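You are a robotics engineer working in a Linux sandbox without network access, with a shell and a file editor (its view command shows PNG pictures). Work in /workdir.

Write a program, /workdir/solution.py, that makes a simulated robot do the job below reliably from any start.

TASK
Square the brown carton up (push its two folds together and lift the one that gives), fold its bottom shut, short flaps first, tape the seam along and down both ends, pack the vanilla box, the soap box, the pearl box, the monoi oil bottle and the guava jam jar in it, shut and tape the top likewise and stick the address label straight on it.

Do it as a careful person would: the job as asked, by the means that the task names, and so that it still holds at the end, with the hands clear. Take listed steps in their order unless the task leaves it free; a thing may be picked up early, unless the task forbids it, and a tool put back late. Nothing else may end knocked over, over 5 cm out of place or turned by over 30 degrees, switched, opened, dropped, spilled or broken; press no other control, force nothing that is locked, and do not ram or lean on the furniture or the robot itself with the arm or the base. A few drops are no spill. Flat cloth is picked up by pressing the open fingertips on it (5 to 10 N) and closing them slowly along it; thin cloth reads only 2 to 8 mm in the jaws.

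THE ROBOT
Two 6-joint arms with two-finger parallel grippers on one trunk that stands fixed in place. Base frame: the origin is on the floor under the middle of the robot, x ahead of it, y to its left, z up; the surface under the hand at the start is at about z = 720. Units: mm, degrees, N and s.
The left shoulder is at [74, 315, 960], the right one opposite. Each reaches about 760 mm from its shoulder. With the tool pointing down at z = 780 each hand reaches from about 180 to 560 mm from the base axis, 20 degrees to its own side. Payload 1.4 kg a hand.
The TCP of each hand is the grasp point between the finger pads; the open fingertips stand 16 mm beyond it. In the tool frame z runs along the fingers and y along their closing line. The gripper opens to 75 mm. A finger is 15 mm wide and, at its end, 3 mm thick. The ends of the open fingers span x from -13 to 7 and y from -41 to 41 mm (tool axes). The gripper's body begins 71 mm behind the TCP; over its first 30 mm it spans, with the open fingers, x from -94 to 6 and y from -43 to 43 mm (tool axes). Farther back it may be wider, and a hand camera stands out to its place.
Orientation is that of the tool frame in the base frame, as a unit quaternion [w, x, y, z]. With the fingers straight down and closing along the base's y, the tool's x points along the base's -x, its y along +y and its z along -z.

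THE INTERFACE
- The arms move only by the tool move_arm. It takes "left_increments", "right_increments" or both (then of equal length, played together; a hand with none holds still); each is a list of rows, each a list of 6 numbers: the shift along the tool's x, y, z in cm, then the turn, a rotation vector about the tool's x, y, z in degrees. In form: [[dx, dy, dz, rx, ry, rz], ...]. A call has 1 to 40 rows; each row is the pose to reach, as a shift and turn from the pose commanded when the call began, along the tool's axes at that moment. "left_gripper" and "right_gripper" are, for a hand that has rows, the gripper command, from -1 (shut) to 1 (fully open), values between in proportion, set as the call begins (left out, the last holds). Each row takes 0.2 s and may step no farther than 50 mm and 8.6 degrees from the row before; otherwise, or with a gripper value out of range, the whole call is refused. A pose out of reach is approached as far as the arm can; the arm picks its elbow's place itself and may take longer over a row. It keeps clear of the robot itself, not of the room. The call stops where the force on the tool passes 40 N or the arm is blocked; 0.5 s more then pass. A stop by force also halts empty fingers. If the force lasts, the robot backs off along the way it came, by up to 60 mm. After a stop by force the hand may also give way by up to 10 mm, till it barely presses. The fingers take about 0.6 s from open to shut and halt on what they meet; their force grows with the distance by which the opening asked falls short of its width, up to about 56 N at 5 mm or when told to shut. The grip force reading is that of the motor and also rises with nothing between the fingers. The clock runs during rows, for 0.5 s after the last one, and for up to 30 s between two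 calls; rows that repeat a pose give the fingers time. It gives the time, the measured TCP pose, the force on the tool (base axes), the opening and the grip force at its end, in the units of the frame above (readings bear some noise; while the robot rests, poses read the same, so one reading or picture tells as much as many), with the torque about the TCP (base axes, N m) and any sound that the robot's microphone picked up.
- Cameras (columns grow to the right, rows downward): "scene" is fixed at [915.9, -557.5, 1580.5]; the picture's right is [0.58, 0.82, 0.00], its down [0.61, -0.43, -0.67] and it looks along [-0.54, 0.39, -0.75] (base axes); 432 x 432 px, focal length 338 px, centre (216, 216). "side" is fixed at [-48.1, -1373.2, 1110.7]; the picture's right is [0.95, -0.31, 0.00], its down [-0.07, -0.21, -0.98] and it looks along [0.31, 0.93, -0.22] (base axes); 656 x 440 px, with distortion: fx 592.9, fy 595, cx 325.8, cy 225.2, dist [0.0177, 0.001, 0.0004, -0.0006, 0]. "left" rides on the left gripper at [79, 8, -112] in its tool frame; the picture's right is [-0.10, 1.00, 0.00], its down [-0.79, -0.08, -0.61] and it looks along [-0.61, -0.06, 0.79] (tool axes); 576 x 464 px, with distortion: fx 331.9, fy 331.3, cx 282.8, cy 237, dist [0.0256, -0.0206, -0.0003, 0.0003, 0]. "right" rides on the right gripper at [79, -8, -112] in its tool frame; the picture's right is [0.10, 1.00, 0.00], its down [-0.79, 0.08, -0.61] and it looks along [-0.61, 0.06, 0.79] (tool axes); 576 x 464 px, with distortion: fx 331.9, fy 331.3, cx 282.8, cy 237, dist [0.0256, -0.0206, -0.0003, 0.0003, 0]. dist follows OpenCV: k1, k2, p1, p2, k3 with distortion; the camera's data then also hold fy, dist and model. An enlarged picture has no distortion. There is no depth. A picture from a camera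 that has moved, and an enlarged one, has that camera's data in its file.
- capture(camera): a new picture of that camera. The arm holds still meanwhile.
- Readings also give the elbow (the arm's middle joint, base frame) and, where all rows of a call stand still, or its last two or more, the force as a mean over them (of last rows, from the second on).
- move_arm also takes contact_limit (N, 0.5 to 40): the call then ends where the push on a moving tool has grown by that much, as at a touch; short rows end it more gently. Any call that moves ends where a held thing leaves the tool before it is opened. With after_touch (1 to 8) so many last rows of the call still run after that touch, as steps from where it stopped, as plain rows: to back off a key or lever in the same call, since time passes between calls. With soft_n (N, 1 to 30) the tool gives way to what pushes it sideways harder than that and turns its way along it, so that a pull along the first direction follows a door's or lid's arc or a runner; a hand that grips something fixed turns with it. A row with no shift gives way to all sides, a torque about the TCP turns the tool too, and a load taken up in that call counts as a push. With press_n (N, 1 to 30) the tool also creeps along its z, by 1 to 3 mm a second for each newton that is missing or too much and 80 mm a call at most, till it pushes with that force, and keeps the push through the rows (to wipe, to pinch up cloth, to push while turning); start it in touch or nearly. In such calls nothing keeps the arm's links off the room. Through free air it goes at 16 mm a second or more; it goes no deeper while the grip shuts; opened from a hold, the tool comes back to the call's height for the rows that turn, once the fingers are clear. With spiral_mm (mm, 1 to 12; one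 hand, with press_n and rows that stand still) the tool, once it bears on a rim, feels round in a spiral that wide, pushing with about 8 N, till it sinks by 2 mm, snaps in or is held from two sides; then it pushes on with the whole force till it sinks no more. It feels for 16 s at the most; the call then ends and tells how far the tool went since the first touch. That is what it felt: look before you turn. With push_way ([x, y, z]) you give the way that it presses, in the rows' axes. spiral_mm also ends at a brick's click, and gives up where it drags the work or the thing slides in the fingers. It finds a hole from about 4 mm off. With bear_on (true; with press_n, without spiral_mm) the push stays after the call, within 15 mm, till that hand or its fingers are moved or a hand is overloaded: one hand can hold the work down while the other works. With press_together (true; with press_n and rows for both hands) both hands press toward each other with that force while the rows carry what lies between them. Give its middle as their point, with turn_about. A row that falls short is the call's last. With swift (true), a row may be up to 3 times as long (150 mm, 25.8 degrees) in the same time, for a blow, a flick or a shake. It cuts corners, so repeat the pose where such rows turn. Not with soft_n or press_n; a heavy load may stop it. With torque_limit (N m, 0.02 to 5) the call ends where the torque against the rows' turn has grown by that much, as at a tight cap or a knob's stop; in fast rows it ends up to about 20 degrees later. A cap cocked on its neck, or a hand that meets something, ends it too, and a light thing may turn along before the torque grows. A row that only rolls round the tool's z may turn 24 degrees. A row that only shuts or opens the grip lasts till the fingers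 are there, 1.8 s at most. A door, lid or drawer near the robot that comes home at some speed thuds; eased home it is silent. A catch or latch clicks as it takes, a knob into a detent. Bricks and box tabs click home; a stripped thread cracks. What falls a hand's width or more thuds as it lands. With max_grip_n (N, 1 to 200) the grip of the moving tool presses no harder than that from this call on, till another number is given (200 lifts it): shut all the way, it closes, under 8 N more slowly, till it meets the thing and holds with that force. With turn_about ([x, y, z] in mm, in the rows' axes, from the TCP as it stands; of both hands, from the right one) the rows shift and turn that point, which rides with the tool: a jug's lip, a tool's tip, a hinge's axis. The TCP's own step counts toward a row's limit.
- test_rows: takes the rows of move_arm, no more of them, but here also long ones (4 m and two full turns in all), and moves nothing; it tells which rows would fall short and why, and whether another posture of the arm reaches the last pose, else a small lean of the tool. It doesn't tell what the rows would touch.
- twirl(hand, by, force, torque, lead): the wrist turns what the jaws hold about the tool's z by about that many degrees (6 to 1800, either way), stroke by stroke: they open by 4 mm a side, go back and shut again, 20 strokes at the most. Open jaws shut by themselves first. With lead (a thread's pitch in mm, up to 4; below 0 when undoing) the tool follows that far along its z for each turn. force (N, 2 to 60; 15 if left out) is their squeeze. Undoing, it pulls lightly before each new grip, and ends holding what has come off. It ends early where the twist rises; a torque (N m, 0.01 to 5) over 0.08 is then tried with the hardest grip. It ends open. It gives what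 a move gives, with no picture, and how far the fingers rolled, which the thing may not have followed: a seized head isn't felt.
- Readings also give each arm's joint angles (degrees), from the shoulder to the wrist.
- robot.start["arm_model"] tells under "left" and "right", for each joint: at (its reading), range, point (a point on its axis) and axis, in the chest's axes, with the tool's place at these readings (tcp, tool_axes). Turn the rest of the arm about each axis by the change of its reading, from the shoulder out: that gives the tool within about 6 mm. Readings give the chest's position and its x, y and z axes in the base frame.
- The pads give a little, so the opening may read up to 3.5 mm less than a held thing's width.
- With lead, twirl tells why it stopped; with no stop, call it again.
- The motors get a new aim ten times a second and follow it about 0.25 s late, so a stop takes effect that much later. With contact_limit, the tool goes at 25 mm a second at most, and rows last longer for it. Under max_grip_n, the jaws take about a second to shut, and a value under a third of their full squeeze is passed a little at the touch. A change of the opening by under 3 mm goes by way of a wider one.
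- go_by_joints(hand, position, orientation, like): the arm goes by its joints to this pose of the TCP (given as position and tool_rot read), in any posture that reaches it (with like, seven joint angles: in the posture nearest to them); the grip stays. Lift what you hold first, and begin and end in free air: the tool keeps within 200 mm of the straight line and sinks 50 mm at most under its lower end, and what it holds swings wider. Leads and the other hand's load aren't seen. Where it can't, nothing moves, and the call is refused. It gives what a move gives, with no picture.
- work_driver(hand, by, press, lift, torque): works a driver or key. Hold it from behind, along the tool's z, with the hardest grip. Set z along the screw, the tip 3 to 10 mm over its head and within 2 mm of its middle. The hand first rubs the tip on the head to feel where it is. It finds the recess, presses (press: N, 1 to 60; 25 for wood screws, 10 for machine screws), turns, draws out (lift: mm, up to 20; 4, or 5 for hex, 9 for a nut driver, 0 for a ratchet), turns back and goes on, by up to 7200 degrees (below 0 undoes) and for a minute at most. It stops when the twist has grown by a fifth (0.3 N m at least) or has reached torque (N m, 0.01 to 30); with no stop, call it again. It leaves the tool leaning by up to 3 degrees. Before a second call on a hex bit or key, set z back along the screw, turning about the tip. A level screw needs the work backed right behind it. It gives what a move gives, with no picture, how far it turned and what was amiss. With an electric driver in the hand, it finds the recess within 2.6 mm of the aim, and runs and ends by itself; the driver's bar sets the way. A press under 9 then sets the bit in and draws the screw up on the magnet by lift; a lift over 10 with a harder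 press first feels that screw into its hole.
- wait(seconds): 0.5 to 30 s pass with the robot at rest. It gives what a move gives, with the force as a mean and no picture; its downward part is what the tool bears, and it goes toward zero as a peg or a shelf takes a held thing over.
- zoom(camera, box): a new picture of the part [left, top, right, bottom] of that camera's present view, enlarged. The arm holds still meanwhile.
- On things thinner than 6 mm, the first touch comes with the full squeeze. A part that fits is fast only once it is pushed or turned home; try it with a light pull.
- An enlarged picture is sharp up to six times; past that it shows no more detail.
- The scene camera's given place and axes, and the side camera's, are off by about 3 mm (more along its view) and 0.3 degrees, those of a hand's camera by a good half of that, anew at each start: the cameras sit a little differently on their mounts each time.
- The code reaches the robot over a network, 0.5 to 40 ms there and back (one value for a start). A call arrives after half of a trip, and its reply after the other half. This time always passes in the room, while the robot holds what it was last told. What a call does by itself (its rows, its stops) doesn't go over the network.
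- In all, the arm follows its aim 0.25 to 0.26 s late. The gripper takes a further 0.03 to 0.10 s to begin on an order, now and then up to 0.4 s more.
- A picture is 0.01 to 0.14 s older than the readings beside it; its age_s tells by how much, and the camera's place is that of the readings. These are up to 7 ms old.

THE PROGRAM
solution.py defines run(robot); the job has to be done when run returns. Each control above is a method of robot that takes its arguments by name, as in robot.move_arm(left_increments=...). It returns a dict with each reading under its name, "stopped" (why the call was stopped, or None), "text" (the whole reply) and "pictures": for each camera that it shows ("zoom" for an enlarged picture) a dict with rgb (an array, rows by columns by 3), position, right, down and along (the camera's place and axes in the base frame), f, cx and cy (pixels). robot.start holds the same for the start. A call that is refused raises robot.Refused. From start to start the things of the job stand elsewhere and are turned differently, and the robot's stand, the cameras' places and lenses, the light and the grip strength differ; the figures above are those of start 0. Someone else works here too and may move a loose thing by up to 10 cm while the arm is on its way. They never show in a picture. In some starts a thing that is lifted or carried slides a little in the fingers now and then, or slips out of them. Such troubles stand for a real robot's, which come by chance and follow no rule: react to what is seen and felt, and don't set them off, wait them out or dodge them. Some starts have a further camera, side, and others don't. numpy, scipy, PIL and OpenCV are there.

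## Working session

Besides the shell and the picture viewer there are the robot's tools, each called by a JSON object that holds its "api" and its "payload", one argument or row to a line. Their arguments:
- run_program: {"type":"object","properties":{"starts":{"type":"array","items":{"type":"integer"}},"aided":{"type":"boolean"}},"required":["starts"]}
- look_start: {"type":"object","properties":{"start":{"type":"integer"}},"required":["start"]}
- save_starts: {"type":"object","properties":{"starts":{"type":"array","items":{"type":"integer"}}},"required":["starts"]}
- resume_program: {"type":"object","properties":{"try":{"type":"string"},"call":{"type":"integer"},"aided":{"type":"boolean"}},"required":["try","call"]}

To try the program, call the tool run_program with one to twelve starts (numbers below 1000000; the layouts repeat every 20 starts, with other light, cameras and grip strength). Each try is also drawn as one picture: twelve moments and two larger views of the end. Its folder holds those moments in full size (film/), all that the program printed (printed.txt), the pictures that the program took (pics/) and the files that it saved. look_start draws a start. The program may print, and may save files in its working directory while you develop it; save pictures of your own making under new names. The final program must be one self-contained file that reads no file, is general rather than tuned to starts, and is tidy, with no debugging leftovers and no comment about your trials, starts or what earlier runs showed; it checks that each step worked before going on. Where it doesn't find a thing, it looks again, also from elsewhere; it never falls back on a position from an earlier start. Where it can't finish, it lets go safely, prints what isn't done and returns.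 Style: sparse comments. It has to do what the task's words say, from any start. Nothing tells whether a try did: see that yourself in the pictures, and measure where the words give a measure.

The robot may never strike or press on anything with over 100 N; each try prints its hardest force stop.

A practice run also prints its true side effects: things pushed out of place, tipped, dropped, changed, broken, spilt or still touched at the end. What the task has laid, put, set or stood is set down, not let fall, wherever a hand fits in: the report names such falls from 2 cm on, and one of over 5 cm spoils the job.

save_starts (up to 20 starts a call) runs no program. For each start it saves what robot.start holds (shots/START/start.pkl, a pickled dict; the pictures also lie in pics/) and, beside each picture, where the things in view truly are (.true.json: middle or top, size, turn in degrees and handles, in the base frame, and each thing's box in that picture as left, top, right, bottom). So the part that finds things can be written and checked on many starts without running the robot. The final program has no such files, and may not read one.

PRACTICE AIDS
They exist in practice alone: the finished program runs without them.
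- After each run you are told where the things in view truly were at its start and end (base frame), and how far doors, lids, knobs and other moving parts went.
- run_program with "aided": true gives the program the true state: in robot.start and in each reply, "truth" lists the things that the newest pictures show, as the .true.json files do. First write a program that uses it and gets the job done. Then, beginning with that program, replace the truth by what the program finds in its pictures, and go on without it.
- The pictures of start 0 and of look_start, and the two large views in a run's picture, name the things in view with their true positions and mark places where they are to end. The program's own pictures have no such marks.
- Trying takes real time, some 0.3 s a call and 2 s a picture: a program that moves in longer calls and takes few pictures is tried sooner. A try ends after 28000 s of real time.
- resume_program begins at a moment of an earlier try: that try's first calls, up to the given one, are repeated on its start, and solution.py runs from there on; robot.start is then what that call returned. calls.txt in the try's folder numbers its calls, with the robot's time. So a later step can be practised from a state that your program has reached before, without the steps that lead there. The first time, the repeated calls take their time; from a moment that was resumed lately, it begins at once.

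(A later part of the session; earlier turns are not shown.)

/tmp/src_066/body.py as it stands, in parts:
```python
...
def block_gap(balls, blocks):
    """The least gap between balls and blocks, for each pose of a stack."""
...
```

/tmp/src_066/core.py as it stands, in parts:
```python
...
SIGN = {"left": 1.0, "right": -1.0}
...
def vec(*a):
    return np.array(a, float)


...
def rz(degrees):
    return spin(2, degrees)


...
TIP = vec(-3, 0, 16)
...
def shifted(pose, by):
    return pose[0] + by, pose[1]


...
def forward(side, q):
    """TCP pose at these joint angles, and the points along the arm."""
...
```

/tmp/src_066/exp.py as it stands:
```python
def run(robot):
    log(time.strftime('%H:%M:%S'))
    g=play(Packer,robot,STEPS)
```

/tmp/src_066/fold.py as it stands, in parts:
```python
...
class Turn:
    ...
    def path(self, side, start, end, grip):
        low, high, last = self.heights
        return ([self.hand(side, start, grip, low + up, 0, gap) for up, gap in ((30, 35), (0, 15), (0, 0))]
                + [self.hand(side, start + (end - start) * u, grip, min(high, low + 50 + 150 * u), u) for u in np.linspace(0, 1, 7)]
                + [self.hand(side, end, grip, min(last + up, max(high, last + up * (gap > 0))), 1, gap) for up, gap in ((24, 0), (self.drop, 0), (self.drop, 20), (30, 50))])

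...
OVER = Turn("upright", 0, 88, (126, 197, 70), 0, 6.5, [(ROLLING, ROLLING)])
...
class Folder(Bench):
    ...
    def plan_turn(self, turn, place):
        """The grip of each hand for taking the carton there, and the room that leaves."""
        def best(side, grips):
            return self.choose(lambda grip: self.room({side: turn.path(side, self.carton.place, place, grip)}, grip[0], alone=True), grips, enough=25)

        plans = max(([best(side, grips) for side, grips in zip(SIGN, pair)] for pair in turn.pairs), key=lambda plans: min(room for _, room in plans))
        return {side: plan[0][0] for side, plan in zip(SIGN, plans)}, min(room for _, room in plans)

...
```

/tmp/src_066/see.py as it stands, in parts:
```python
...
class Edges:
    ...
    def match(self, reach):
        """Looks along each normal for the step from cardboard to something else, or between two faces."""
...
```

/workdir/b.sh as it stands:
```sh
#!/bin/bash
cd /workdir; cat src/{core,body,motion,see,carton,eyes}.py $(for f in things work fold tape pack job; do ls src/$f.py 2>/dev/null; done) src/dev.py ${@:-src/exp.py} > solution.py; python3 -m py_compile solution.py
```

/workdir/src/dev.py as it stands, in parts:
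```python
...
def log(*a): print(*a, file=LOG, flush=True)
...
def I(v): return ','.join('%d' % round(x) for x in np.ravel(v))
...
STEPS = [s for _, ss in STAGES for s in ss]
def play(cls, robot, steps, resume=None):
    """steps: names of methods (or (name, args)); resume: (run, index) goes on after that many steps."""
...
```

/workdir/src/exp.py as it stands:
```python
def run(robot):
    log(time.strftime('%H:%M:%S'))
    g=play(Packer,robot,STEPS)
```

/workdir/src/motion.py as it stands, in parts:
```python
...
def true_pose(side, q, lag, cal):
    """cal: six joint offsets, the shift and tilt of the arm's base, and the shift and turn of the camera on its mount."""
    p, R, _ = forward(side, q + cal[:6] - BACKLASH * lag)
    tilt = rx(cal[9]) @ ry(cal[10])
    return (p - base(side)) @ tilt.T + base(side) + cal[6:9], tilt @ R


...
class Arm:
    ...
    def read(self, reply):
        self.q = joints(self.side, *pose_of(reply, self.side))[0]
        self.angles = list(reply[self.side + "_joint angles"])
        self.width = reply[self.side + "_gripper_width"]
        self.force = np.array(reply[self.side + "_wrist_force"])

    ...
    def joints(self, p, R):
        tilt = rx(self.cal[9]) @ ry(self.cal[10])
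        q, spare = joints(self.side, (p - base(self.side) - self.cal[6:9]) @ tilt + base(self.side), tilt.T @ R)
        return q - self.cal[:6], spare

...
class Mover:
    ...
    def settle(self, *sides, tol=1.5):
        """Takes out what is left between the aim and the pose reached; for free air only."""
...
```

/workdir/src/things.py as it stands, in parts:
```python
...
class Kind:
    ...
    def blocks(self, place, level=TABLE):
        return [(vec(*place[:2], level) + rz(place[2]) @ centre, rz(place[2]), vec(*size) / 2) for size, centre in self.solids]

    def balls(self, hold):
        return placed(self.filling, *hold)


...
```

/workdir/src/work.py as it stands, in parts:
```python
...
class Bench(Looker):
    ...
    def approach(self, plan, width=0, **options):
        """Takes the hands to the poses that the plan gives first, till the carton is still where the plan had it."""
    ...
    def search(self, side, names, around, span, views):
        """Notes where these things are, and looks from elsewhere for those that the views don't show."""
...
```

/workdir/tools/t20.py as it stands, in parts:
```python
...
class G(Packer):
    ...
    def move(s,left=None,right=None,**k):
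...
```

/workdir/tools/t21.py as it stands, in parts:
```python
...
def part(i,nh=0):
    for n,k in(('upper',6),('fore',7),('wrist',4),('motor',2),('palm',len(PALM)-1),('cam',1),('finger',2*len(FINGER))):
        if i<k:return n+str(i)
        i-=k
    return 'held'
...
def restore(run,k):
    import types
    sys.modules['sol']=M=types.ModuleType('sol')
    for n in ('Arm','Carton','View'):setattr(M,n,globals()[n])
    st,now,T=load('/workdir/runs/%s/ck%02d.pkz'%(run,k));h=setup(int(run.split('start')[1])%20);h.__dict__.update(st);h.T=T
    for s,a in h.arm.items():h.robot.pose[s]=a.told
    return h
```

View /workdir/view/a.png

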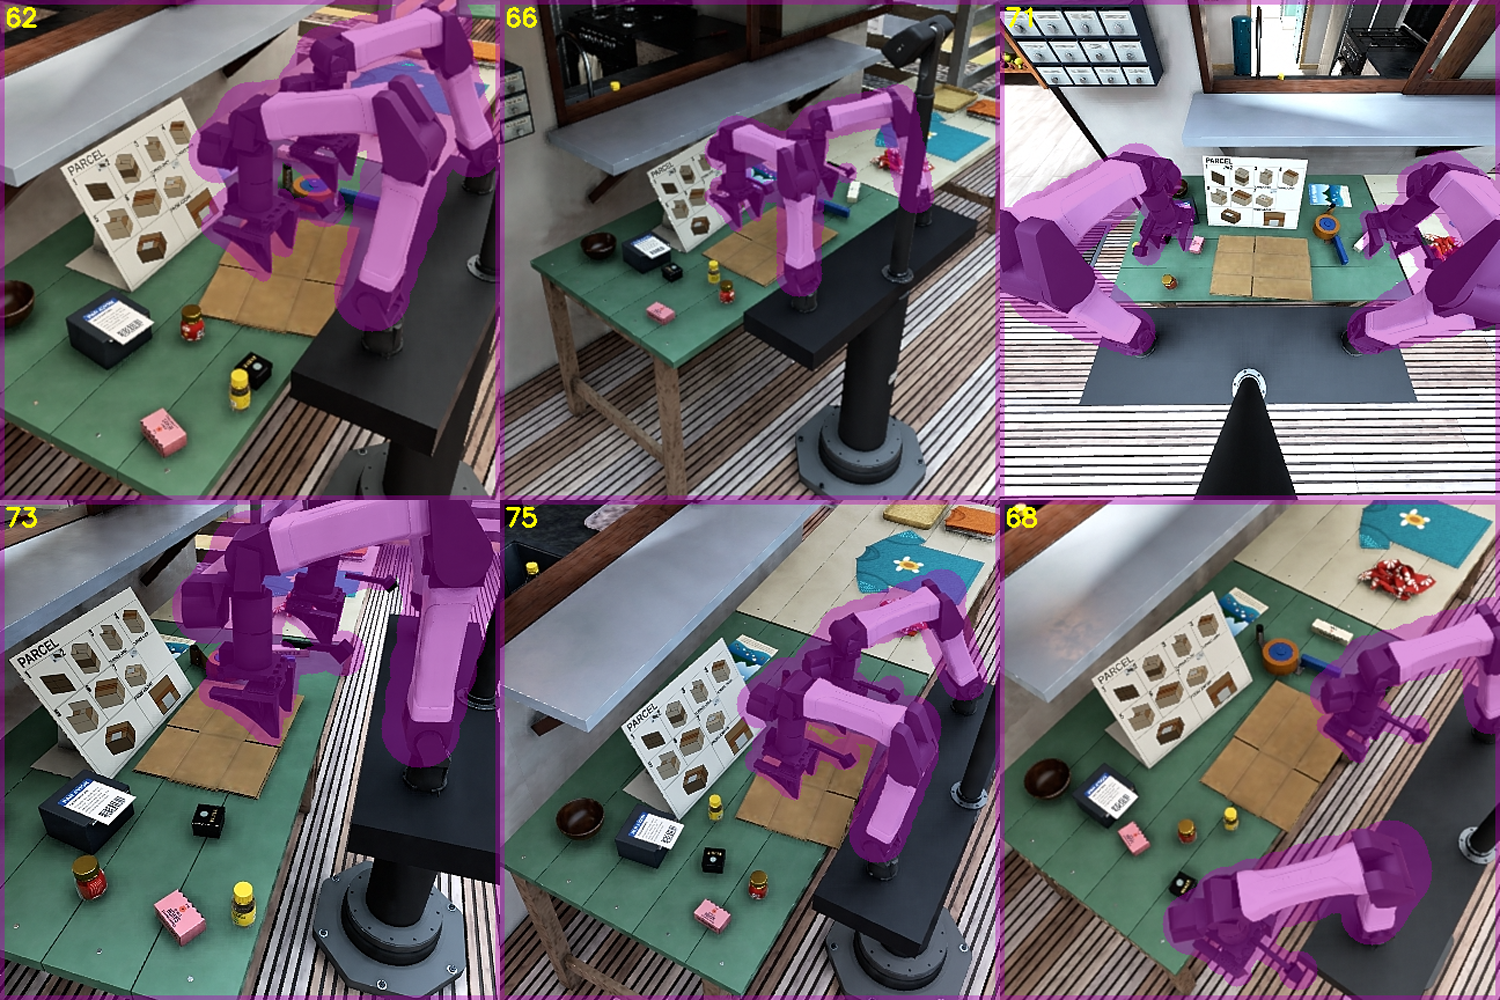

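```bash
cd /workdir && awk '/== 5 seal/,/== ck06/' runs/068_start41/log.txt | cut -c1-190 | sed 's/choose //' | grep -v 'travel\|find\|settle' | head -75
```

```text
== 5 seal
  plan/plan_flaps ['0', '0', '0'] 115
  plan/plan_flaps ['0', '0', '0'] 87
  SAW v50 86 legs [ 408.8 -104.6    5.2] w92 0,90,1,91 3,5,1,1 off 1 
m157 t288 crease_long/come_to_flaps l e-1,3,0 F0,1,0 r e1,1,1 F2,-1,1  
m160 t291 crease_long/come_to_flaps l e-1,0,1 F-1,0,-1 r e0,-2,-2 F1,0,0  
m161 t292 crease_long/fold_long l e-2,-9,6 F0,4,0 r e-2,6,0 F4,-5,0  brow=402,-13,868,-175,92 bbf=5 fbf=14
m162 t293 crease_long/fold_long l e-3,-7,7 F-3,6,1 r e-2,6,0 F2,-5,1  fbf=16
m163 t294 crease_long/fold_long l e-2,-5,3 F-2,8,2 r e-2,6,-1 F0,-4,-1  brow=404,-15,861,-176,90 btf=5 fbf=26
m164 t295 crease_long/fold_long l e-2,-5,3 F-1,4,3 r e-2,5,-1 F2,-3,1  fbf=38
m165 t296 crease_long/fold_long l e-2,-8,5 F1,3,5 r e-2,5,0 F2,-4,2  fbf=51
m166 t297 crease_long/fold_long l e-2,-8,1 F1,1,5 r e-2,6,0 F2,0,1  brow=404,-12,861,-176,90 bbf=2 btf=2 fbf=69
m167 t298 crease_long/fold_long l e-1,-8,-4 F-1,0,4 r e-2,4,-1 F2,1,0  brow=404,-7,861,-176,90 fbf=88 ftf=5
m168 t300 seal/crease_long l e-1,-3,-8 F1,-1,11 L88 r e-2,-2,-6 F1,0,0  fbf=90
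m169 t301 crease_long/fold_long l e-3,-5,-9 F-1,1,13 L88 r e-5,7,-1 F3,-4,3  bbf=11
m170 t302 crease_long/fold_long l e-3,-5,-9 F-1,3,14 L88 r e-3,2,-3 F2,-5,3  bbf=17
m171 t303 crease_long/fold_long l e-3,-2,-9 F0,3,15 L88 r e-1,-3,-3 F2,-6,4  brow=403,-2,861,-176,90 bbf=22 ftf=7
m172 t304 crease_long/fold_long l e-4,-1,-9 F-1,3,14 L89 r e-1,-1,-1 F1,-5,6  bbf=36
m173 t305 crease_long/fold_long l e-4,-1,-9 F-2,2,14 L90 r e-1,1,0 F1,-4,6  bbf=52
m174 t306 crease_long/fold_long l e-3,-1,-9 F-1,0,14 L92 r e-1,2,0 F0,-2,7  bbf=71
m175 t307 crease_long/fold_long l e-3,-2,-9 F0,0,12 L93 r e0,3,0 F2,-1,8  bbf=90 btf=-1
m177 t331 seal/crease_long l e0,-3,-2 F0,-1,0 r e0,2,-3 F-2,0,-3  brow=404,-6,861,-176,90 bbf=53 fbf=53
  fetch_gun/plan_slant ['22'] 22
m180 t334 fetch_gun/pick r e-4,-2,-2 F-1,-1,1  
m182 t336 fetch_gun/pick r e2,3,2 F-1,0,1  
  grip right 21.8
m186 t341 fetch_gun/pick r e0,-2,-2 F1,0,-7 w21  blue=375,-422,788,11,1
m187 t342 fetch_gun/pick r e0,-3,-3 F0,-1,-5 w21  blue=376,-422,847,11,1
  SAW v53 93/93 legs [408.3 -94.9   4.3] w92 54,90,54,91 1,5,0,0 off 4 
  GUN v54 q0.30 T[145,-1,61 b1] R[147,-3,58]
  plan_straddle/plan_beside ['0', '55'] 22
m193 t357 tape/roll r e-2,2,2 F-1,-1,-4 w21 T[146,8,32 b-1] R[151,2,26] 
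m196 t359 tape/shut_long l e2,2,0 F1,0,0 T[148,4,25 b-1] R[151,-2,20] 
m198 t362 tape/shut_long l e-2,-2,0 F0,1,1 T[147,3,26 b-1] R[151,-2,20] 
m199 t363 tape/shut_long l e-5,0,-6 F0,0,4 T[147,3,26 b-1] R[151,-2,20] bbf=66 fbf=66
m200 t364 tape/shut_long l e-6,2,-13 F0,0,8 T[147,3,26 b-1] R[152,-2,21] bbf=87 fbf=85
m201 t365 tape/shut_long l e-3,-2,-7 F0,-1,13 T[149,3,26 b-1] R[152,-2,20] bbf=90 fbf=90
m202 t367 tape/roll l e-3,-2,-7 F1,-1,14 r e4,-2,-6 F4,0,-4 w21 T[140,2,-41 b-1] R[141,-3,-48] 
  ! 369.1 ['heard: rip']
m203 t369 tape/roll l e3,2,-6 F-1,1,10 r e-1,1,-4 F7,0,-3 w21 T[140,2,-40 b-1] R[128,2,-47] brow=396,-6,861,-176,90
  ! 370.7 ['heard: rip']
m204 t370 tape/roll l e3,2,-7 F-2,1,12 r e3,-2,-6 F7,-1,-3 w21 T[141,0,-6 b-1] R[129,-3,-13] 
m205 t373 tape/roll l e0,1,-7 F0,0,14 r e2,-1,-4 F2,0,-3 w21 T[116,1,23 b-1] R[114,-2,15] 
m206 t374 tape/roll l e0,1,-7 F0,0,13 r e1,-1,-5 F2,0,-3 w21 T[108,0,13 b0] R[106,-2,6] 
  ! 375.5 ['heard: rip']
m207 t375 tape/roll l e0,1,-7 F1,0,14 r e0,-1,-8 F3,-1,5 w21 T[108,0,13 b0] R[104,-2,2] 
  ! 376.7 ['heard: rip']
m208 t376 tape/roll l e1,2,-7 F0,0,13 r e-3,-2,-8 F-1,1,1 w21 T[63,0,11 b0] R[59,-5,1] 
m209 t378 seal/tape l e0,-3,-2 F0,-3,2 T[63,0,11 b0] R[59,-5,1] 
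  ! 386.3 ['heard: rip, rip, rip']
m211 t386 tape/roll r e1,-1,-6 F-1,0,4 w21 T[-69,-4,13 b0] R[-71,-6,2] 
  plan_pin/plan_beside ['-90', '46'] 11
m213 t392 seal/tape l e1,0,1 F2,-2,2 T[-69,-4,13 b0] R[-72,-6,2] 
  ! 394.5 ['heard: rip']
m214 t394 tape/roll l e-2,4,-7 F1,0,15 L82 r e2,-3,-7 F2,0,2 w21 T[-105,-6,12 b0] R[-103,-10,2] 
m215 t395 tape/roll l e-2,4,-7 F1,-1,15 L82 r e1,-3,-7 F1,1,2 w21 T[-112,-5,12 b0] R[-113,-10,2] 
m216 t396 tape/roll l e-2,4,-7 F0,0,14 L82 r e1,-3,-6 F-1,0,3 w21 T[-111,-5,12 b0] R[-113,-9,2] 
m217 t399 tape/roll l e-2,4,-7 F0,-1,13 L82 r e1,0,2 F0,0,-4 w21 T[-143,1,2 b0] R[-141,0,-7] 
m218 t400 tape/roll l e-2,4,-7 F0,-2,15 L82 r e3,1,0 F-1,1,-5 w21 T[-135,3,-2 b-1] R[-134,1,-12] 
  ! 401.8 ['heard: rip']
m219 t401 tape/roll l e-5,2,-7 F4,1,14 L93 r e13,-1,4 F-1,0,-5 w21 T[-105,-7,21 b2] R[-102,-9,12] 
m220 t403 tape/roll l e-5,2,-7 F3,0,14 L92 r e16,0,14 F1,0,0 w21  blue=197,-118,1032,8,87
  ! 406.3 ['heard: rip, rip']
m221 t406 tape/roll l e-5,2,-7 F3,1,13 L92 r e18,-1,19 F-2,-1,0 w21 T[-61,0,14 b1] R[-60,-2,6] 
  ! 409.7 ['heard: rip']
m222 t409 tape/roll l e-1,4,-7 F-1,0,13 L82 r e1,0,-1 F-1,0,-4 w21 T[-162,4,48 b-1] R[-164,-1,39] ftf=0
m223 t411 seal l e1,-1,-1 F-2,1,-1 T[-161,3,48 b-1] R[-164,-1,39] brow=393,-5,861,-175,90
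  ! 418.6 ['heard: snap']
m225 t420 seal/put r e-4,2,1 F-1,1,-3 w21  blue=355,-420,770,9,2
m228 t423 put/lower r e5,-1,0 F-2,0,3 w21  blue=365,-424,750,10,1
m230 t426 seal/put r e1,1,-1 F0,1,-2  
  SAW v55 92 legs [398.3 -93.9   5.1] w93 90,90,90,90 3,4,0,0 off 5 
  fetch_gun/plan_slant ['28'] 15
m239 t438 fetch_gun/pick r e-1,2,-2 F0,-1,1  guid=730,-480,722,-6,0
m241 t440 fetch_gun/pick r e0,0,2 F0,0,2  
```

```bash
cd /workdir && sed -n '552,596p' runs/068_start41/log.txt | cut -c1-170 | sed 's/choose //' | grep -v 'find\|settle'; echo; sed -n '538,553p' runs/068_start51/log.txt | cut -c1-170 | sed 's/choose //' | grep -v 'find\|settle'; for s in 43 44 47 51; do echo $s; grep 'GUN v\|tape/roll' runs/068_start$s/log.txt | sed 's/.*\(T\[[^]]*\]\) \(R\[[^]]*\]\).*/\1\2/' | grep '^T' | sed -n '1p;3p;7p;10p;12,19p' | tr '\n' ' '; echo; done
```

```text
m534 t927 crease_long/fold_long l e-1,-6,0 F-3,6,2 r e-2,3,-2 F2,-6,0  btf=17
m535 t928 crease_long/fold_long l e-1,-6,-1 F-2,6,2 r e-2,3,-2 F2,-5,0  btf=29
m536 t929 crease_long/fold_long l e-2,-5,1 F-3,5,4 r e-2,3,-2 F3,-5,0  btf=39
m537 t930 crease_long/fold_long l e-2,-6,3 F-1,5,4 r e-2,3,-2 F2,-4,1  btf=51
m538 t931 crease_long/fold_long l e-1,-8,0 F-1,4,6 r e-2,3,-2 F1,-3,0  btf=68 ltf=88
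m539 t932 crease_long/fold_long l e0,-11,1 F0,-1,6 r e-2,2,-2 F1,-1,0  btf=84
m540 t934 seal/crease_long l e-3,-5,-9 F2,-2,11 L96 r e0,-1,-3 F2,-1,0  btf=90 ltf=90
m541 t935 crease_long/fold_long l e-4,-7,-9 F2,1,12 L91 r e-4,5,-1 F2,-5,2  ftf=16
m542 t936 crease_long/fold_long l e-4,-7,-9 F0,0,13 L92 r e-3,2,-1 F3,-5,0  ftf=24 soap=474,-37,741,-166,0
m543 t937 crease_long/fold_long l e-4,-6,-9 F1,0,13 L93 r e-3,0,-1 F2,-5,3  ftf=33
m544 t938 crease_long/fold_long l e-4,-6,-9 F0,0,13 L95 r e-3,1,-2 F2,-6,4  ftf=47
m545 t939 crease_long/fold_long l e-4,-6,-9 F1,0,12 L98 r e-3,1,-2 F1,-4,5  ftf=61
m546 t940 crease_long/fold_long l e-3,-6,-9 F0,-1,14 L100 r e-3,0,-5 F2,-3,5  ftf=78
  ! 942.5 ['stopped in row 3 (left hand): the arm was blocked (hand on something outside); the commanded pose is now the measured one']
m547 t942 crease_long/fold_long l e0,0,0 F0,0,2 r e0,0,0 F0,0,2  btf=86 ftf=89
m548 t945 seal/crease_long l e-4,4,-3 F2,-2,1 r e-2,2,-2 F-2,0,0  btf=53 ftf=46
  SAW v115 61/46/91 upright [406.8 -87.8  13.8] w88 47,90,53,85 90,90,90,90 off 4 
  fetch_gun/plan_slant ['22'] 6
m552 t951 arrive/travel r e-3,0,1 F2,-1,0  
m554 t953 fetch_gun/pick r e-3,-3,3 F-1,-1,2  
m557 t956 fetch_gun/pick r e-2,2,-1 F0,0,1  
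  grip right 21.8
m560 t959 fetch_gun/pick r e0,0,-1 F1,0,-4 w21  blue=366,-427,788,10,0
m561 t961 fetch_gun/pick r e0,0,-2 F-1,0,-6 w21  blue=365,-427,847,10,1
m562 t963 arrive/travel l e-5,5,-10 F-1,3,0  
m563 t971 arrive/travel r e-2,4,-2 F1,-1,-4 w21 T[143,2,62 b2] R[142,2,69] 
  SAW v118 72/73/73 upright [397.5 -89.7  13.5] w85 47,90,50,85 90,90,90,90 off 10 
  GUN v119 q0.28 T[147,2,62 b2] R[155,-1,62]
  plan_straddle/plan_beside ['0', '45'] 4
m567 t976 tape/roll r e0,4,-4 F-2,0,-5 w21 T[140,6,20 b1] R[149,3,19] 
m570 t979 tape/shut_long l e-5,6,-5 F0,-1,0 T[146,4,27 b0] R[154,-1,25] 
m573 t982 tape/shut_long l e0,-1,4 F0,-2,1 T[147,4,28 b0] R[154,-1,25] 
m574 t983 tape/shut_long l e-4,1,-2 F0,-2,4 T[147,4,28 b0] R[154,-1,25] btf=61 ftf=62
m575 t984 tape/shut_long l e-9,4,-6 F0,0,8 T[146,4,28 b0] R[154,-1,26] btf=78 ftf=80
  ! 985.6 ["left hand out of reach, approached as far as the arm can: row 1 (row 1: the arm would meet the robot's body; short by 3.0 mm and 0.0 degrees)"]
^^^^^^^^^^^^^^^^^^^^^^^^^^^^^^^^^^^^^^^^^^^^^^^^^^^^
  File "solution.py", line 2474, in new

m521 t891 fetch_gun/pick r e-1,1,-4 F3,-1,-6 w22  blue=512,-367,844,7,1
m522 t894 arrive/travel l e0,1,1 F0,1,0  
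m524 t905 arrive/travel r e-1,-1,-4 F3,-1,-5 w22 T[143,-1,66 b0] R[141,-1,67] 
  SAW v125 85/86 upright [384.6 -52.8  12.9] w87 54,85,53,89 90,90,90,90 off 3 
  GUN v126 q0.32 T[142,0,66 b0] R[144,-2,66]
  plan_straddle/plan_beside ['15', '50'] 6
m528 t909 tape/roll r e-2,0,6 F-2,-1,-5 w22 T[151,3,32 b-1] R[152,1,30] 
m530 t911 tape/shut_long l e0,0,3 F-1,6,-2 T[151,3,25 b-1] R[152,0,23] 
m532 t913 tape/shut_long l e0,0,0 F0,0,0 T[150,3,24 b-1] R[152,0,23] 
m533 t914 tape/shut_long l e-3,2,-5 F0,0,4 T[150,3,24 b-1] R[152,0,23] btf=64 ftf=68
m534 t915 tape/shut_long l e-7,8,-11 F-1,3,8 T[150,3,24 b-1] R[152,0,23] btf=82 ftf=87
  ! 916.7 ["left hand out of reach, approached as far as the arm can: row 1 (row 1: the arm would meet the robot's body; short by 12.0 mm and 2.0 degrees)"]
^^^^^^^^^^^^^^^^^^^^^^^^^^^^^^^^^^^^^^^^^^^^^^^^^^^^
  File "solution.py", line 2474, in new
43
T[139,2,70 b-7]R[138,-2,71] T[140,4,-56 b-9]R[139,-1,-56] T[112,5,13 b-3]R[110,2,12] T[-64,5,13 b-3]R[-65,1,9] T[-110,0,13 b-1]R[-111,-4,9] T[-112,0,13 b-1]R[-111,-4,9] T[-148,4,-12 b-2]R[-147,0,-14] T[-137,1,-11 b-2]R[-137,0,-14] T[-135,6,-11 b-1]R[-128,-5,-13] T[-131,6,-45 b0]R[-128,-6,-48] T[-138,5,-49 b0]R[-128,-6,-49] T[-176,15,39 b-2]R[-166,0,38] 
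44
T[141,4,78 b0]R[143,5,77] T[139,2,-49 b0]R[141,1,-50] T[114,-9,12 b0]R[116,2,11] T[-69,2,13 b0]R[-69,1,9] T[-114,4,13 b0]R[-113,0,9] T[-114,4,13 b0]R[-113,-1,8] T[-145,7,-13 b0]R[-145,1,-15] T[-136,9,-13 b0]R[-136,2,-15] T[-134,4,-14 b1]R[-132,0,-16] T[-136,-1,-55 b1]R[-132,-6,-55] T[-142,2,-52 b1]R[-136,-4,-52] T[-166,6,34 b0]R[-163,-1,34] 
47
T[135,9,59 b-7]R[141,4,58] T[141,7,-46 b-2]R[140,1,-54] T[114,7,13 b-2]R[111,2,5] T[-69,-1,12 b-1]R[-71,-4,3] T[-113,-3,13 b0]R[-113,-7,4] T[-113,-3,13 b0]R[-113,-8,4] T[-146,4,-1 b-2]R[-146,1,-9] T[-137,5,-3 b-2]R[-138,2,-13] T[-135,5,-2 b-2]R[-131,1,-8] T[-135,2,-39 b-1]R[-131,-2,-42] T[-142,1,-43 b-1]R[-138,-2,-48] T[-170,1,43 b-1]R[-170,-2,36] 
51
T[147,11,65 b-4]R[146,10,65] T[143,5,-53 b0]R[139,2,-54] T[114,6,15 b-1]R[112,2,12] T[-63,4,12 b-1]R[-64,0,7] T[-109,0,14 b0]R[-112,-4,8] T[-109,0,14 b0]R[-112,-4,8] T[-141,4,-9 b-1]R[-142,2,-13] T[-133,5,-10 b-1]R[-137,2,-16] T[-134,4,-12 b-1]R[-133,1,-14] T[-133,0,-47 b0]R[-133,-2,-49] T[-138,2,-50 b0]R[-138,0,-51] T[-163,0,37 b0]R[-165,0,35] 
```

```bash
cd /workdir && python3 - <<'EOF'
import re,glob,collections
mx=collections.defaultdict(list)
for f in sorted(glob.glob('runs/0[56]*/log.txt')):
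    L=open(f).read().split('\n')
    for i,l in enumerate(L):
        m=re.match(r'm\d+ t\d+ (\S+)',l)
        if m:
            for x in re.findall(r' L(\d+)',l): mx[m.group(1)].append(int(x))
        if 'was blocked' in l:
            print(f[5:-8],re.search(r'row \d+ \(\w+',l).group(0),'|',re.sub(r' (b|T\[|f|r[bt]f).*','',L[i-1])[:90],'|',L[i+1].split()[2:3])
for k,v in mx.items(): print(k,len(v),sorted(v)[-8:])
EOF
```

```text
050_start0 row 4 (right |       roller 157,-342,-95 true-model c -57,-22,-42 h -54,-34,-28 | ['tape_/tape/put']
059_start0 row 2 (left | m482 t839 seal/shut_long/crease_long | ['al/shut_long/crease_long/fold_long']
059_start0 row 4 (left | m483 t840 al/shut_long/crease_long/fold_long l e0,0,0 F0,1,2 w0 r e0,0,0 F-1,-2,1 w0 | ['al/shut_long/crease_long/fold_long']
059_start0 row 5 (left | m484 t842 al/shut_long/crease_long/fold_long l e0,0,0 F-1,2,1 w0 r e0,0,0 F-2,-2,3 w0 | ['al/shut_long/crease_long/fold_long']
059_start0 row 6 (left | m485 t844 al/shut_long/crease_long/fold_long l e0,0,0 F-1,1,2 w0 r e0,0,0 F-2,-1,3 w0 | ['al/shut_long/crease_long/fold_long']
059_start0 row 6 (left | m486 t846 al/shut_long/crease_long/fold_long l e0,0,0 F0,1,2 w0 r e0,0,0 F-1,-3,2 w0 | ['al/shut_long/crease_long/fold_long']
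059_start0 row 4 (left | m499 t886 seal/shut_long l e-8,12,-13 F-1,0,10 w66 | ['seal/shut_long']
059_start0 row 4 (left | m516 t908 seal/shut_long l e-11,20,-11 F0,0,10 w66 | ['seal/shut_long']
059_start0 row 4 (left | m533 t931 seal/shut_long l e-10,13,-13 F0,0,12 w65 | ['seal/shut_long']
059_start3 row 24 (right | m139 t293 oach/see_carton/look/arrive/travel l e0,0,-1 F2,-2,1 w74  | ['oach/see_carton/look/arrive/travel']
059_start4 row 5 (left | m396 t732 turn_over/turn_carton/follow l e-1,-5,1 F-1,12,2 w0 r e1,1,4 F3,-12,-1 w0  | ['turn_over/turn_carton/follow']
063_start24 row 5 (left | m309 t553 turn_carton/follow l e3,-2,7 F-4,11,2 r e-1,-1,-1 F1,-11,0  | ['turn_carton/follow']
063_start24 row 7 (left | m310 t555 turn_carton/follow l e0,0,0 F0,2,-1 r e0,0,0 F-1,0,-1 | ['turn_carton/follow']
063_start24 row 14 (right | m318 t571 turn_carton/follow l e0,0,0 F0,1,1 r e0,0,0 F0,-3,2 | ['turn_carton/follow']
064_start24 row 5 (left | m244 t455 turn_carton/follow l e2,0,5 F-2,8,1 r e0,-1,0 F0,-7,-1   | ['turn_carton/follow']
064_start24 row 24 (right | m289 t524 pack/stow r e0,0,0 F0,0,5 w35  | ['stow/lower']
064_start31 row 1 (left | m430 t743 stow/lower l e2,-1,27 F-4,3,20 w38   | ['pack/stow']
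064_start31 row 1 (right | m709 t1282 pick/settle r e30,4,38 F-8,0,33 L144   | ['0.0']
068_start41 row 3 (left | m546 t940 crease_long/fold_long l e-3,-6,-9 F0,-1,14 L100 r e-3,0,-5 F2,-3,5  | ['crease_long/fold_long']
square/raise_walls 38 [90, 91, 92, 92, 93, 93, 94, 94]
raise_walls/lift 22 [90, 90, 91, 91, 92, 92, 92, 99]
shut_long/crease_long 14 [96, 97, 97, 98, 98, 99, 100, 103]
crease_long/fold_long 213 [100, 102, 102, 103, 104, 104, 104, 104]
seal/shut_long 9 [80, 80, 82, 84, 87, 88, 91, 92]
tape/roll 338 [96, 98, 98, 99, 99, 176, 184, 187]
turn_carton/follow 2 [105, 131]
seal/crease_long 17 [93, 95, 95, 96, 97, 99, 100, 100]
pick/settle 3 [110, 118, 144]
tape/shut_long 10 [81, 83, 84, 85, 92, 92, 95, 98]
```

```bash
cd /workdir && cat > /tmp/a.py <<'EOF'
exec(open('tools/t21.py').read())
for q in ([46,28,140,-66,81,-50],[46,17,139,-53,81,-50]):
    q=vec(*q);p,R,pts=forward('left',q);print(p,*pts,'cam',p+R@vec(85,0,-122),'palm',p+R@vec(-94,0,-80));print(R.round(2).T)
h=restore('064_start24',6);print(h.left.cal,h.carton.place)
c=h.carton;B=h.left.balls(true_pose('left',vec(46,28,140,-66,81,-50),0,h.left.cal),0)
d=block_gap(B[:,None,:],c.blocks());print([(part(i),round(d[i])) for i in np.argsort(d)[:8]])
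EOF
python3 /tmp/a.py; grep -B8 -A3 "was blocked" runs/059_start4/log.txt | cut -c1-170
```

```text
[402.8 -44.5 887.6] [ 73.9 285.6 960. ] [ 160.   196.5 1193.1] [236.1 117.6 965.9] [286.4  65.5 950.5] cam [379.9  99.3 857.1] palm [308.  -30.7 965.5]
[[ 0.5  0.5 -0.7]
 [ 0.6  0.3  0.7]
 [ 0.6 -0.8 -0.2]]
[400.5 -42.1 930.7] [ 73.9 285.6 960. ] [ 127.5  230.1 1212.5] [ 234.8  119.  1013.1] [284.9  67.1 996.4] cam [377.2 102.  902.3] palm [ 306.6  -29.3 1009.9]
[[ 0.5  0.6 -0.7]
 [ 0.6  0.2  0.7]
 [ 0.6 -0.8 -0.2]]
[-0.1  0.5  0.3  5.8 -0.9 -2.3 25.6  1.1 -5.3  0.4 -0.4 -0.3 -1.  -0.6  0.1 -0.1  0.1] [ 429.2 -141.4    4.2]
[('finger39', -2), ('finger9', -2), ('finger40', -1), ('finger10', 0), ('finger41', 0), ('finger11', 1), ('finger42', 2), ('finger12', 3)]
m388 t726 turn_carton/approach/arrive/travel l e-11,7,-18 F0,0,1 w0 
  fit_carton share 0.80 doubt 0.3
  SAW v85 legs [436.7 -94.4   3.5] w92 87,87,84,94 1,0,1,5 off 0 
m392 t728 turn_over/turn_carton/follow l e-12,8,-15 F-1,1,2 w0 r e-2,0,-6 F1,-2,0 w0 
m393 t729 turn_over/turn_carton/settle l e-2,0,-3 F0,2,2 w0 r e-2,0,-4 F-1,1,-1 w0 
m394 t729 turn_over/turn_carton/settle l e0,-1,-3 F-1,1,-3 w0 r e1,0,2 F0,0,0 w0 
m395 t731 turn_over/turn_carton/follow l e0,-1,0 F-2,2,1 w0 r e3,-2,4 F1,-1,-1 w0 
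m396 t732 turn_over/turn_carton/follow l e-1,-5,1 F-1,12,2 w0 r e1,1,4 F3,-12,-1 w0 
  ! 734.6 ['stopped in row 5 (left hand): the arm was blocked (hand on something outside); the commanded pose is now the measured one']
m397 t734 turn_over/turn_carton/follow l e0,0,0 F-2,1,-1 w0 r e0,0,0 F0,0,0 w0 brow=397,-11,861,-164,90 ftf=2
m398 t739 turn_over/turn_carton/follow l e5,-4,10 F-1,12,0 w0 r e-8,3,-2 F-4,-11,1 w0 brow=420,23,914,178,96
m399 t745 turn_over/turn_carton/follow l e17,-20,103 F3,10,16 w0 r e-21,14,-3 F-2,-6,-1 w0 brow=436,25,945,-171,110 btf=5 ltf=2
```

```bash
cd /workdir && cat > /tmp/e1.py <<'EOF'
def lifts(g):
    g.right.unsure = True
    turn = OVER
    for n, (force, up, speed) in enumerate([(6.5, 50, 50), (6.5, 50, 50), (8, 50, 50), (6.5, 50, 100), (6.5, 70, 50), (9, 50, 50)]):
        widths = {}
        def plan():
            grips = g.plan_turn(turn, vec(440, -40, 0))[0]
            widths.update({side: 0 for side in SIGN})
            return {side: turn.path(side, g.carton.place, vec(440, -40, 0), grip)[0] for side, grip in grips.items()}, grips
        grips = g.approach(plan, widths); log(n, grips, force, up, speed)
        paths = {side: turn.path(side, g.carton.place, vec(440, -40, 0), grip) for side, grip in grips.items()}
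        across = rz(g.carton.yaw) @ Y
        def fo(k, f=0, dz=0, **o):
            for side, arm in g.arm.items(): arm.push = (-SIGN[side] * f * across + 0.7 * Z * (dz > 0), TIP) if f else None
            q0 = {s: a.q for s, a in g.arm.items()}; t0 = {s: a.told for s, a in g.arm.items()}
            r = g.move(**{side: shifted(path[k], dz * Z) for side, path in paths.items()}, **o)
            if dz > 0: log('   ', r, *['%s moved %s dq %s cmd %s qlead %s' % (s[0], I(forward(s, a.q)[0] - forward(s, q0[s])[0]), I(a.q - q0[s]), I(a.told[0] - t0[s][0]), I(joints(s, *a.told)[0] - a.q)) for s, a in g.arm.items()])
            return r
        fo(1); g.settle('left', 'right'); fo(2, speed=30); fo(2, force, hold=2)
        if fo(2, force, up, speed=speed): fo(2, force, -3, speed=40, hold=1)
        fo(1, speed=60); fo(0)
def run(robot):
    g = play(Packer, robot, STEPS[:6] + [lifts], ('064_start24', 6))
EOF
./b.sh /tmp/e1.py
```

```text
(no output)
```

{"api": "resume_program", "payload": {
  "try": "064_start24",
  "call": 234,
  "aided": true
}}

```text
start 24: the program ran to its end; ended at 528 s after 81 calls; force stops 0; side effects: none; picture: runs/070_start24/film.png
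truly, at the start (base frame, mm): brown carton middle [505.0, -15.0, 722.0], turned -90.0 degrees; vanilla box middle [598.0, -626.0, 733.0], turned 85.0 degrees; brown carton inside top [455.0, -15.0, 808.0], turned -90.0 degrees; soap box middle [423.0, 372.0, 734.0], turned -88.0 degrees; pearl box middle [570.0, 337.0, 737.0], turned -66.0 degrees; monoi oil bottle middle [371.0, 208.0, 759.0], turned 152.0 degrees; guava jam jar middle [494.0, 256.0, 753.0], turned -117.0 degrees; address label middle [665.0, 245.0, 795.0], turned -90.0 degrees; brown carton back bottom flap middle [406.0, -185.0, 732.0], turned to 0.0 degrees (shut 90.0, open 0.0); brown carton front bottom flap middle [406.0, -15.0, 722.0], turned to 0.0 degrees (shut 90.0, open 0.0); brown carton right bottom flap middle [410.0, -220.0, 725.0], turned to -0.0 degrees (shut 90.0, open 0.0); brown carton left bottom flap middle [410.0, 20.0, 729.0], turned to 0.0 degrees (shut 90.0, open 0.0); brown carton back wall middle [505.0, -185.0, 732.0], turned to 178.0 degrees (shut 90.0, open 0.0); brown carton right wall middle [505.0, -220.0, 725.0], turned to 2.0 degrees (shut 90.0, open 0.0); brown carton left wall middle [505.0, 20.0, 729.0], turned to 2.0 degrees (shut 90.0, open 0.0); brown carton back top flap middle [604.0, -185.0, 732.0], turned to 0.0 degrees (shut 90.0, open 0.0)
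truly, at the end (base frame, mm): brown carton middle [375.0, -75.0, 861.0], turned -153.0 degrees; vanilla box middle [598.0, -626.0, 733.0], turned 85.0 degrees; brown carton inside top [414.0, -152.0, 911.0], turned -153.0 degrees; soap box middle [423.0, 372.0, 734.0], turned -88.0 degrees; pearl box middle [570.0, 337.0, 737.0], turned -66.0 degrees; monoi oil bottle middle [371.0, 208.0, 759.0], turned 152.0 degrees; guava jam jar middle [494.0, 256.0, 753.0], turned -117.0 degrees; address label middle [665.0, 245.0, 795.0], turned -90.0 degrees; brown carton back wall middle [447.0, -233.0, 861.0], turned to 92.3 degrees (shut 90.0, open 0.0); brown carton front bottom flap middle [395.0, -113.0, 917.0], turned to 90.2 degrees (shut 90.0, open 0.0); brown carton back bottom flap middle [428.0, -194.0, 917.0], turned to 89.8 degrees (shut 90.0, open 0.0); brown carton back top flap middle [447.0, -233.0, 763.0], turned to 0.4 degrees (shut 90.0, open 0.0); brown carton front top flap middle [375.0, -75.0, 763.0], turned to 0.9 degrees (shut 90.0, open 0.0); brown carton right bottom flap middle [342.0, -191.0, 913.0], turned to 90.0 degrees (shut 90.0, open 0.0); brown carton left bottom flap middle [481.0, -117.0, 913.0], turned to 89.9 degrees (shut 90.0, open 0.0); brown carton right wall middle [302.0, -209.0, 861.0], turned to 87.7 degrees (shut 90.0, open 0.0)
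truly, parts that move: brown carton back bottom flap turns from 90 (shut) to 0 (open) degrees: 0 at the start, 0 to 90.1 on the way, 89.8 at the end; brown carton front bottom flap turns from 90 (shut) to 0 (open) degrees: 0 at the start, 0 to 90.3 on the way, 90.2 at the end; brown carton right bottom flap turns from 90 (shut) to 0 (open) degrees: -0 at the start, -0 to 90.7 on the way, 90 at the end; brown carton left bottom flap turns from 90 (shut) to 0 (open) degrees: 0 at the start, 0 to 90.3 on the way, 89.9 at the end; brown carton back wall turns from 90 (shut) to 0 (open) degrees: 178 at the start, 92.2 to 178 on the way, 92.3 at the end; brown carton right wall turns from 90 (shut) to 0 (open) degrees: 2 at the start, 2 to 87.8 on the way, 87.7 at the end; brown carton left wall turns from 90 (shut) to 0 (open) degrees: 2 at the start, 2 to 87.8 on the way, 87.7 at the end; brown carton back top flap turns from 90 (shut) to 0 (open) degrees: 0 at the start, -0.1 to 1.3 on the way, 0.4 at the end
```

```bash
cd /workdir; grep -v 'settle\|travel\|choose' runs/069_start24/log.txt | cut -c1-230 | grep -v 'lifts/fo' | head -50
```

```text
grep: runs/069_start24/log.txt: No such file or directory
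```

```bash
cd /workdir && grep -v 'settle\|travel\|choose' runs/070_start24/log.txt | cut -c1-230 | grep -v 'lifts/fo.*[0-9]  $' | grep -v '^m.*lifts/fo' | head -50;  grep -B1 '^    ' runs/070_start24/log.txt | grep '^m' | cut -c1-120
```

```text
== 6 <function lifts at 0x7fb3e94aa660>
  SAW v59 88 legs [ 428.5 -139.9    3.2] w93 90,90,92,90 -1,0,1,-1 off 2 
0 {'left': (0, 55, (55, 0), (-79, 71)), 'right': (0, 55, (55, 0), (-55, 95))} 6.5 50 50
    True l moved -2,3,43 dq 0,-11,-1,13,0,0 cmd 1,0,67 qlead 2,-2,-2,-3,-5,1 r moved 1,2,52 dq 0,-10,-4,14,0,0 cmd 6,0,58 qlead 2,-1,0,1,-5,0
  SAW v62 84 legs [ 431.7 -145.     4.9] w93 89,90,92,90 0,0,-1,-2 off 6 
1 {'left': (0, 55, (55, 0), (-79, 71)), 'right': (0, 55, (55, 0), (-55, 95))} 6.5 50 50
    True l moved -4,1,41 dq 0,-11,-1,13,0,0 cmd 1,0,67 qlead 2,-2,-2,-3,-5,1 r moved 1,2,51 dq 0,-9,-4,14,0,0 cmd 6,0,58 qlead 2,-1,0,2,-5,1
  SAW v65 86 legs [ 435.1 -149.8    5.9] w92 89,90,95,90 -1,0,0,0 off 6 
2 {'left': (0, 55, (55, 0), (-79, 71)), 'right': (0, 55, (55, 0), (-55, 95))} 8 50 50
  ! 482.9 ['stopped in row 5 (left hand): the arm was blocked (hand on something outside); the commanded pose is now the measured one']
    False l moved -3,8,30 dq 0,-10,-1,15,1,0 cmd 19,41,17 qlead 0,0,0,0,0,0 r moved 6,-4,50 dq 0,-9,-4,11,2,1 cmd 22,-33,41 qlead 0,0,0,0,0,0
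  SAW v68 84 legs [ 426.4 -154.3   10.7] w93 88,90,95,90 -1,0,-3,0 off 10 
3 {'left': (0, 55, (55, 0), (-79, 71)), 'right': (0, 55, (55, 0), (-55, 95))} 6.5 50 100
  ! 494.1 ['stopped in row 3 (left hand): the arm was blocked (hand on something outside); the commanded pose is now the measured one']
    False l moved -2,7,38 dq 0,-11,-1,14,0,0 cmd 8,27,31 qlead 0,0,0,0,0,0 r moved 3,-2,49 dq 0,-7,-5,12,1,0 cmd 12,-18,46 qlead 0,0,0,0,0,0
  SAW v71 73/74/72 legs [ 420.1 -155.4   14.4] w93 86,90,96,90 -1,0,0,0 off 7 
4 {'left': (0, 55, (55, 0), (-79, 71)), 'right': (0, 55, (45, -10), (-55, 95))} 6.5 70 50
  ! 511.1 ['stopped in row 7 (left hand): the arm was blocked (hand on something outside); the commanded pose is now the measured one']
    False l moved -4,8,54 dq 0,-15,-2,19,0,1 cmd 5,30,45 qlead 0,0,0,0,0,0 r moved 2,-1,70 dq 0,-8,-7,15,1,-1 cmd 13,-20,64 qlead 0,0,0,0,0,0
  SAW v74 91 legs [ 415.  -155.6   19.8] w92 88,90,98,90 -2,1,0,-1 off 11 
5 {'left': (0, 55, (55, 0), (-79, 71)), 'right': (0, 55, (45, -10), (-55, 95))} 9 50 50
  ! 525.2 ['stopped in row 5 (left hand): the arm was blocked (hand on something outside); the commanded pose is now the measured one']
    False l moved -5,9,31 dq 0,-10,-1,15,1,1 cmd 7,39,13 qlead 0,0,0,0,0,0 r moved 4,0,50 dq 0,-5,-5,9,0,1 cmd 21,-25,44 qlead 0,0,0,0,0,0
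== ck07 call 315 t527 cpu 14 04:57:29
m246 t456 lifts/fo l e1,2,-3 F-1,6,-4 r e-1,1,-1 F0,-5,-1  brow=425,-50,902,-176,87
m260 t469 lifts/fo l e-2,0,-3 F-2,7,-2 r e0,0,-2 F1,-5,-2  brow=425,-57,900,-174,86
m274 t482 lifts/fo l e0,0,0 F1,0,0 r e0,0,0 F0,1,-1  brow=412,-65,861,-169,90
m287 t494 lifts/fo l e0,0,0 F0,0,0 r e0,0,0 F0,1,0  brow=401,-67,861,-166,90
m300 t511 lifts/fo l e0,0,0 F0,1,-1 r e0,0,0 F0,0,0  brow=385,-69,861,-160,90
m313 t525 lifts/fo l e0,0,0 F1,0,0 r e0,0,0 F0,0,-1  brow=375,-76,861,-153,90
```

```bash
cd /workdir; wc -l src/*.py; cat b.sh; ls runs | tail -20
```

```text
    68 src/body.py
     1 src/cal_dev.py
   155 src/carton.py
   182 src/core.py
   114 src/dev.py
     3 src/exp.py
   115 src/eyes.py
   393 src/fold.py
    27 src/job.py
   352 src/motion.py
   281 src/pack.py
   212 src/see.py
   286 src/tape.py
   152 src/things.py
   209 src/work.py
  2550 total
#!/bin/bash
cd /workdir; cat src/{core,body,motion,see,carton,eyes}.py $(for f in things work fold tape pack job; do ls src/$f.py 2>/dev/null; done) src/dev.py ${@:-src/exp.py} > solution.py; python3 -m py_compile solution.py
063_start22
063_start24
063_start25
063_start29
064_start21
064_start23
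064_start24
064_start27
064_start29
064_start31
065_start1
066_start1
067_start24
068_start35
068_start41
068_start43
068_start44
068_start47
068_start51
070_start24
```

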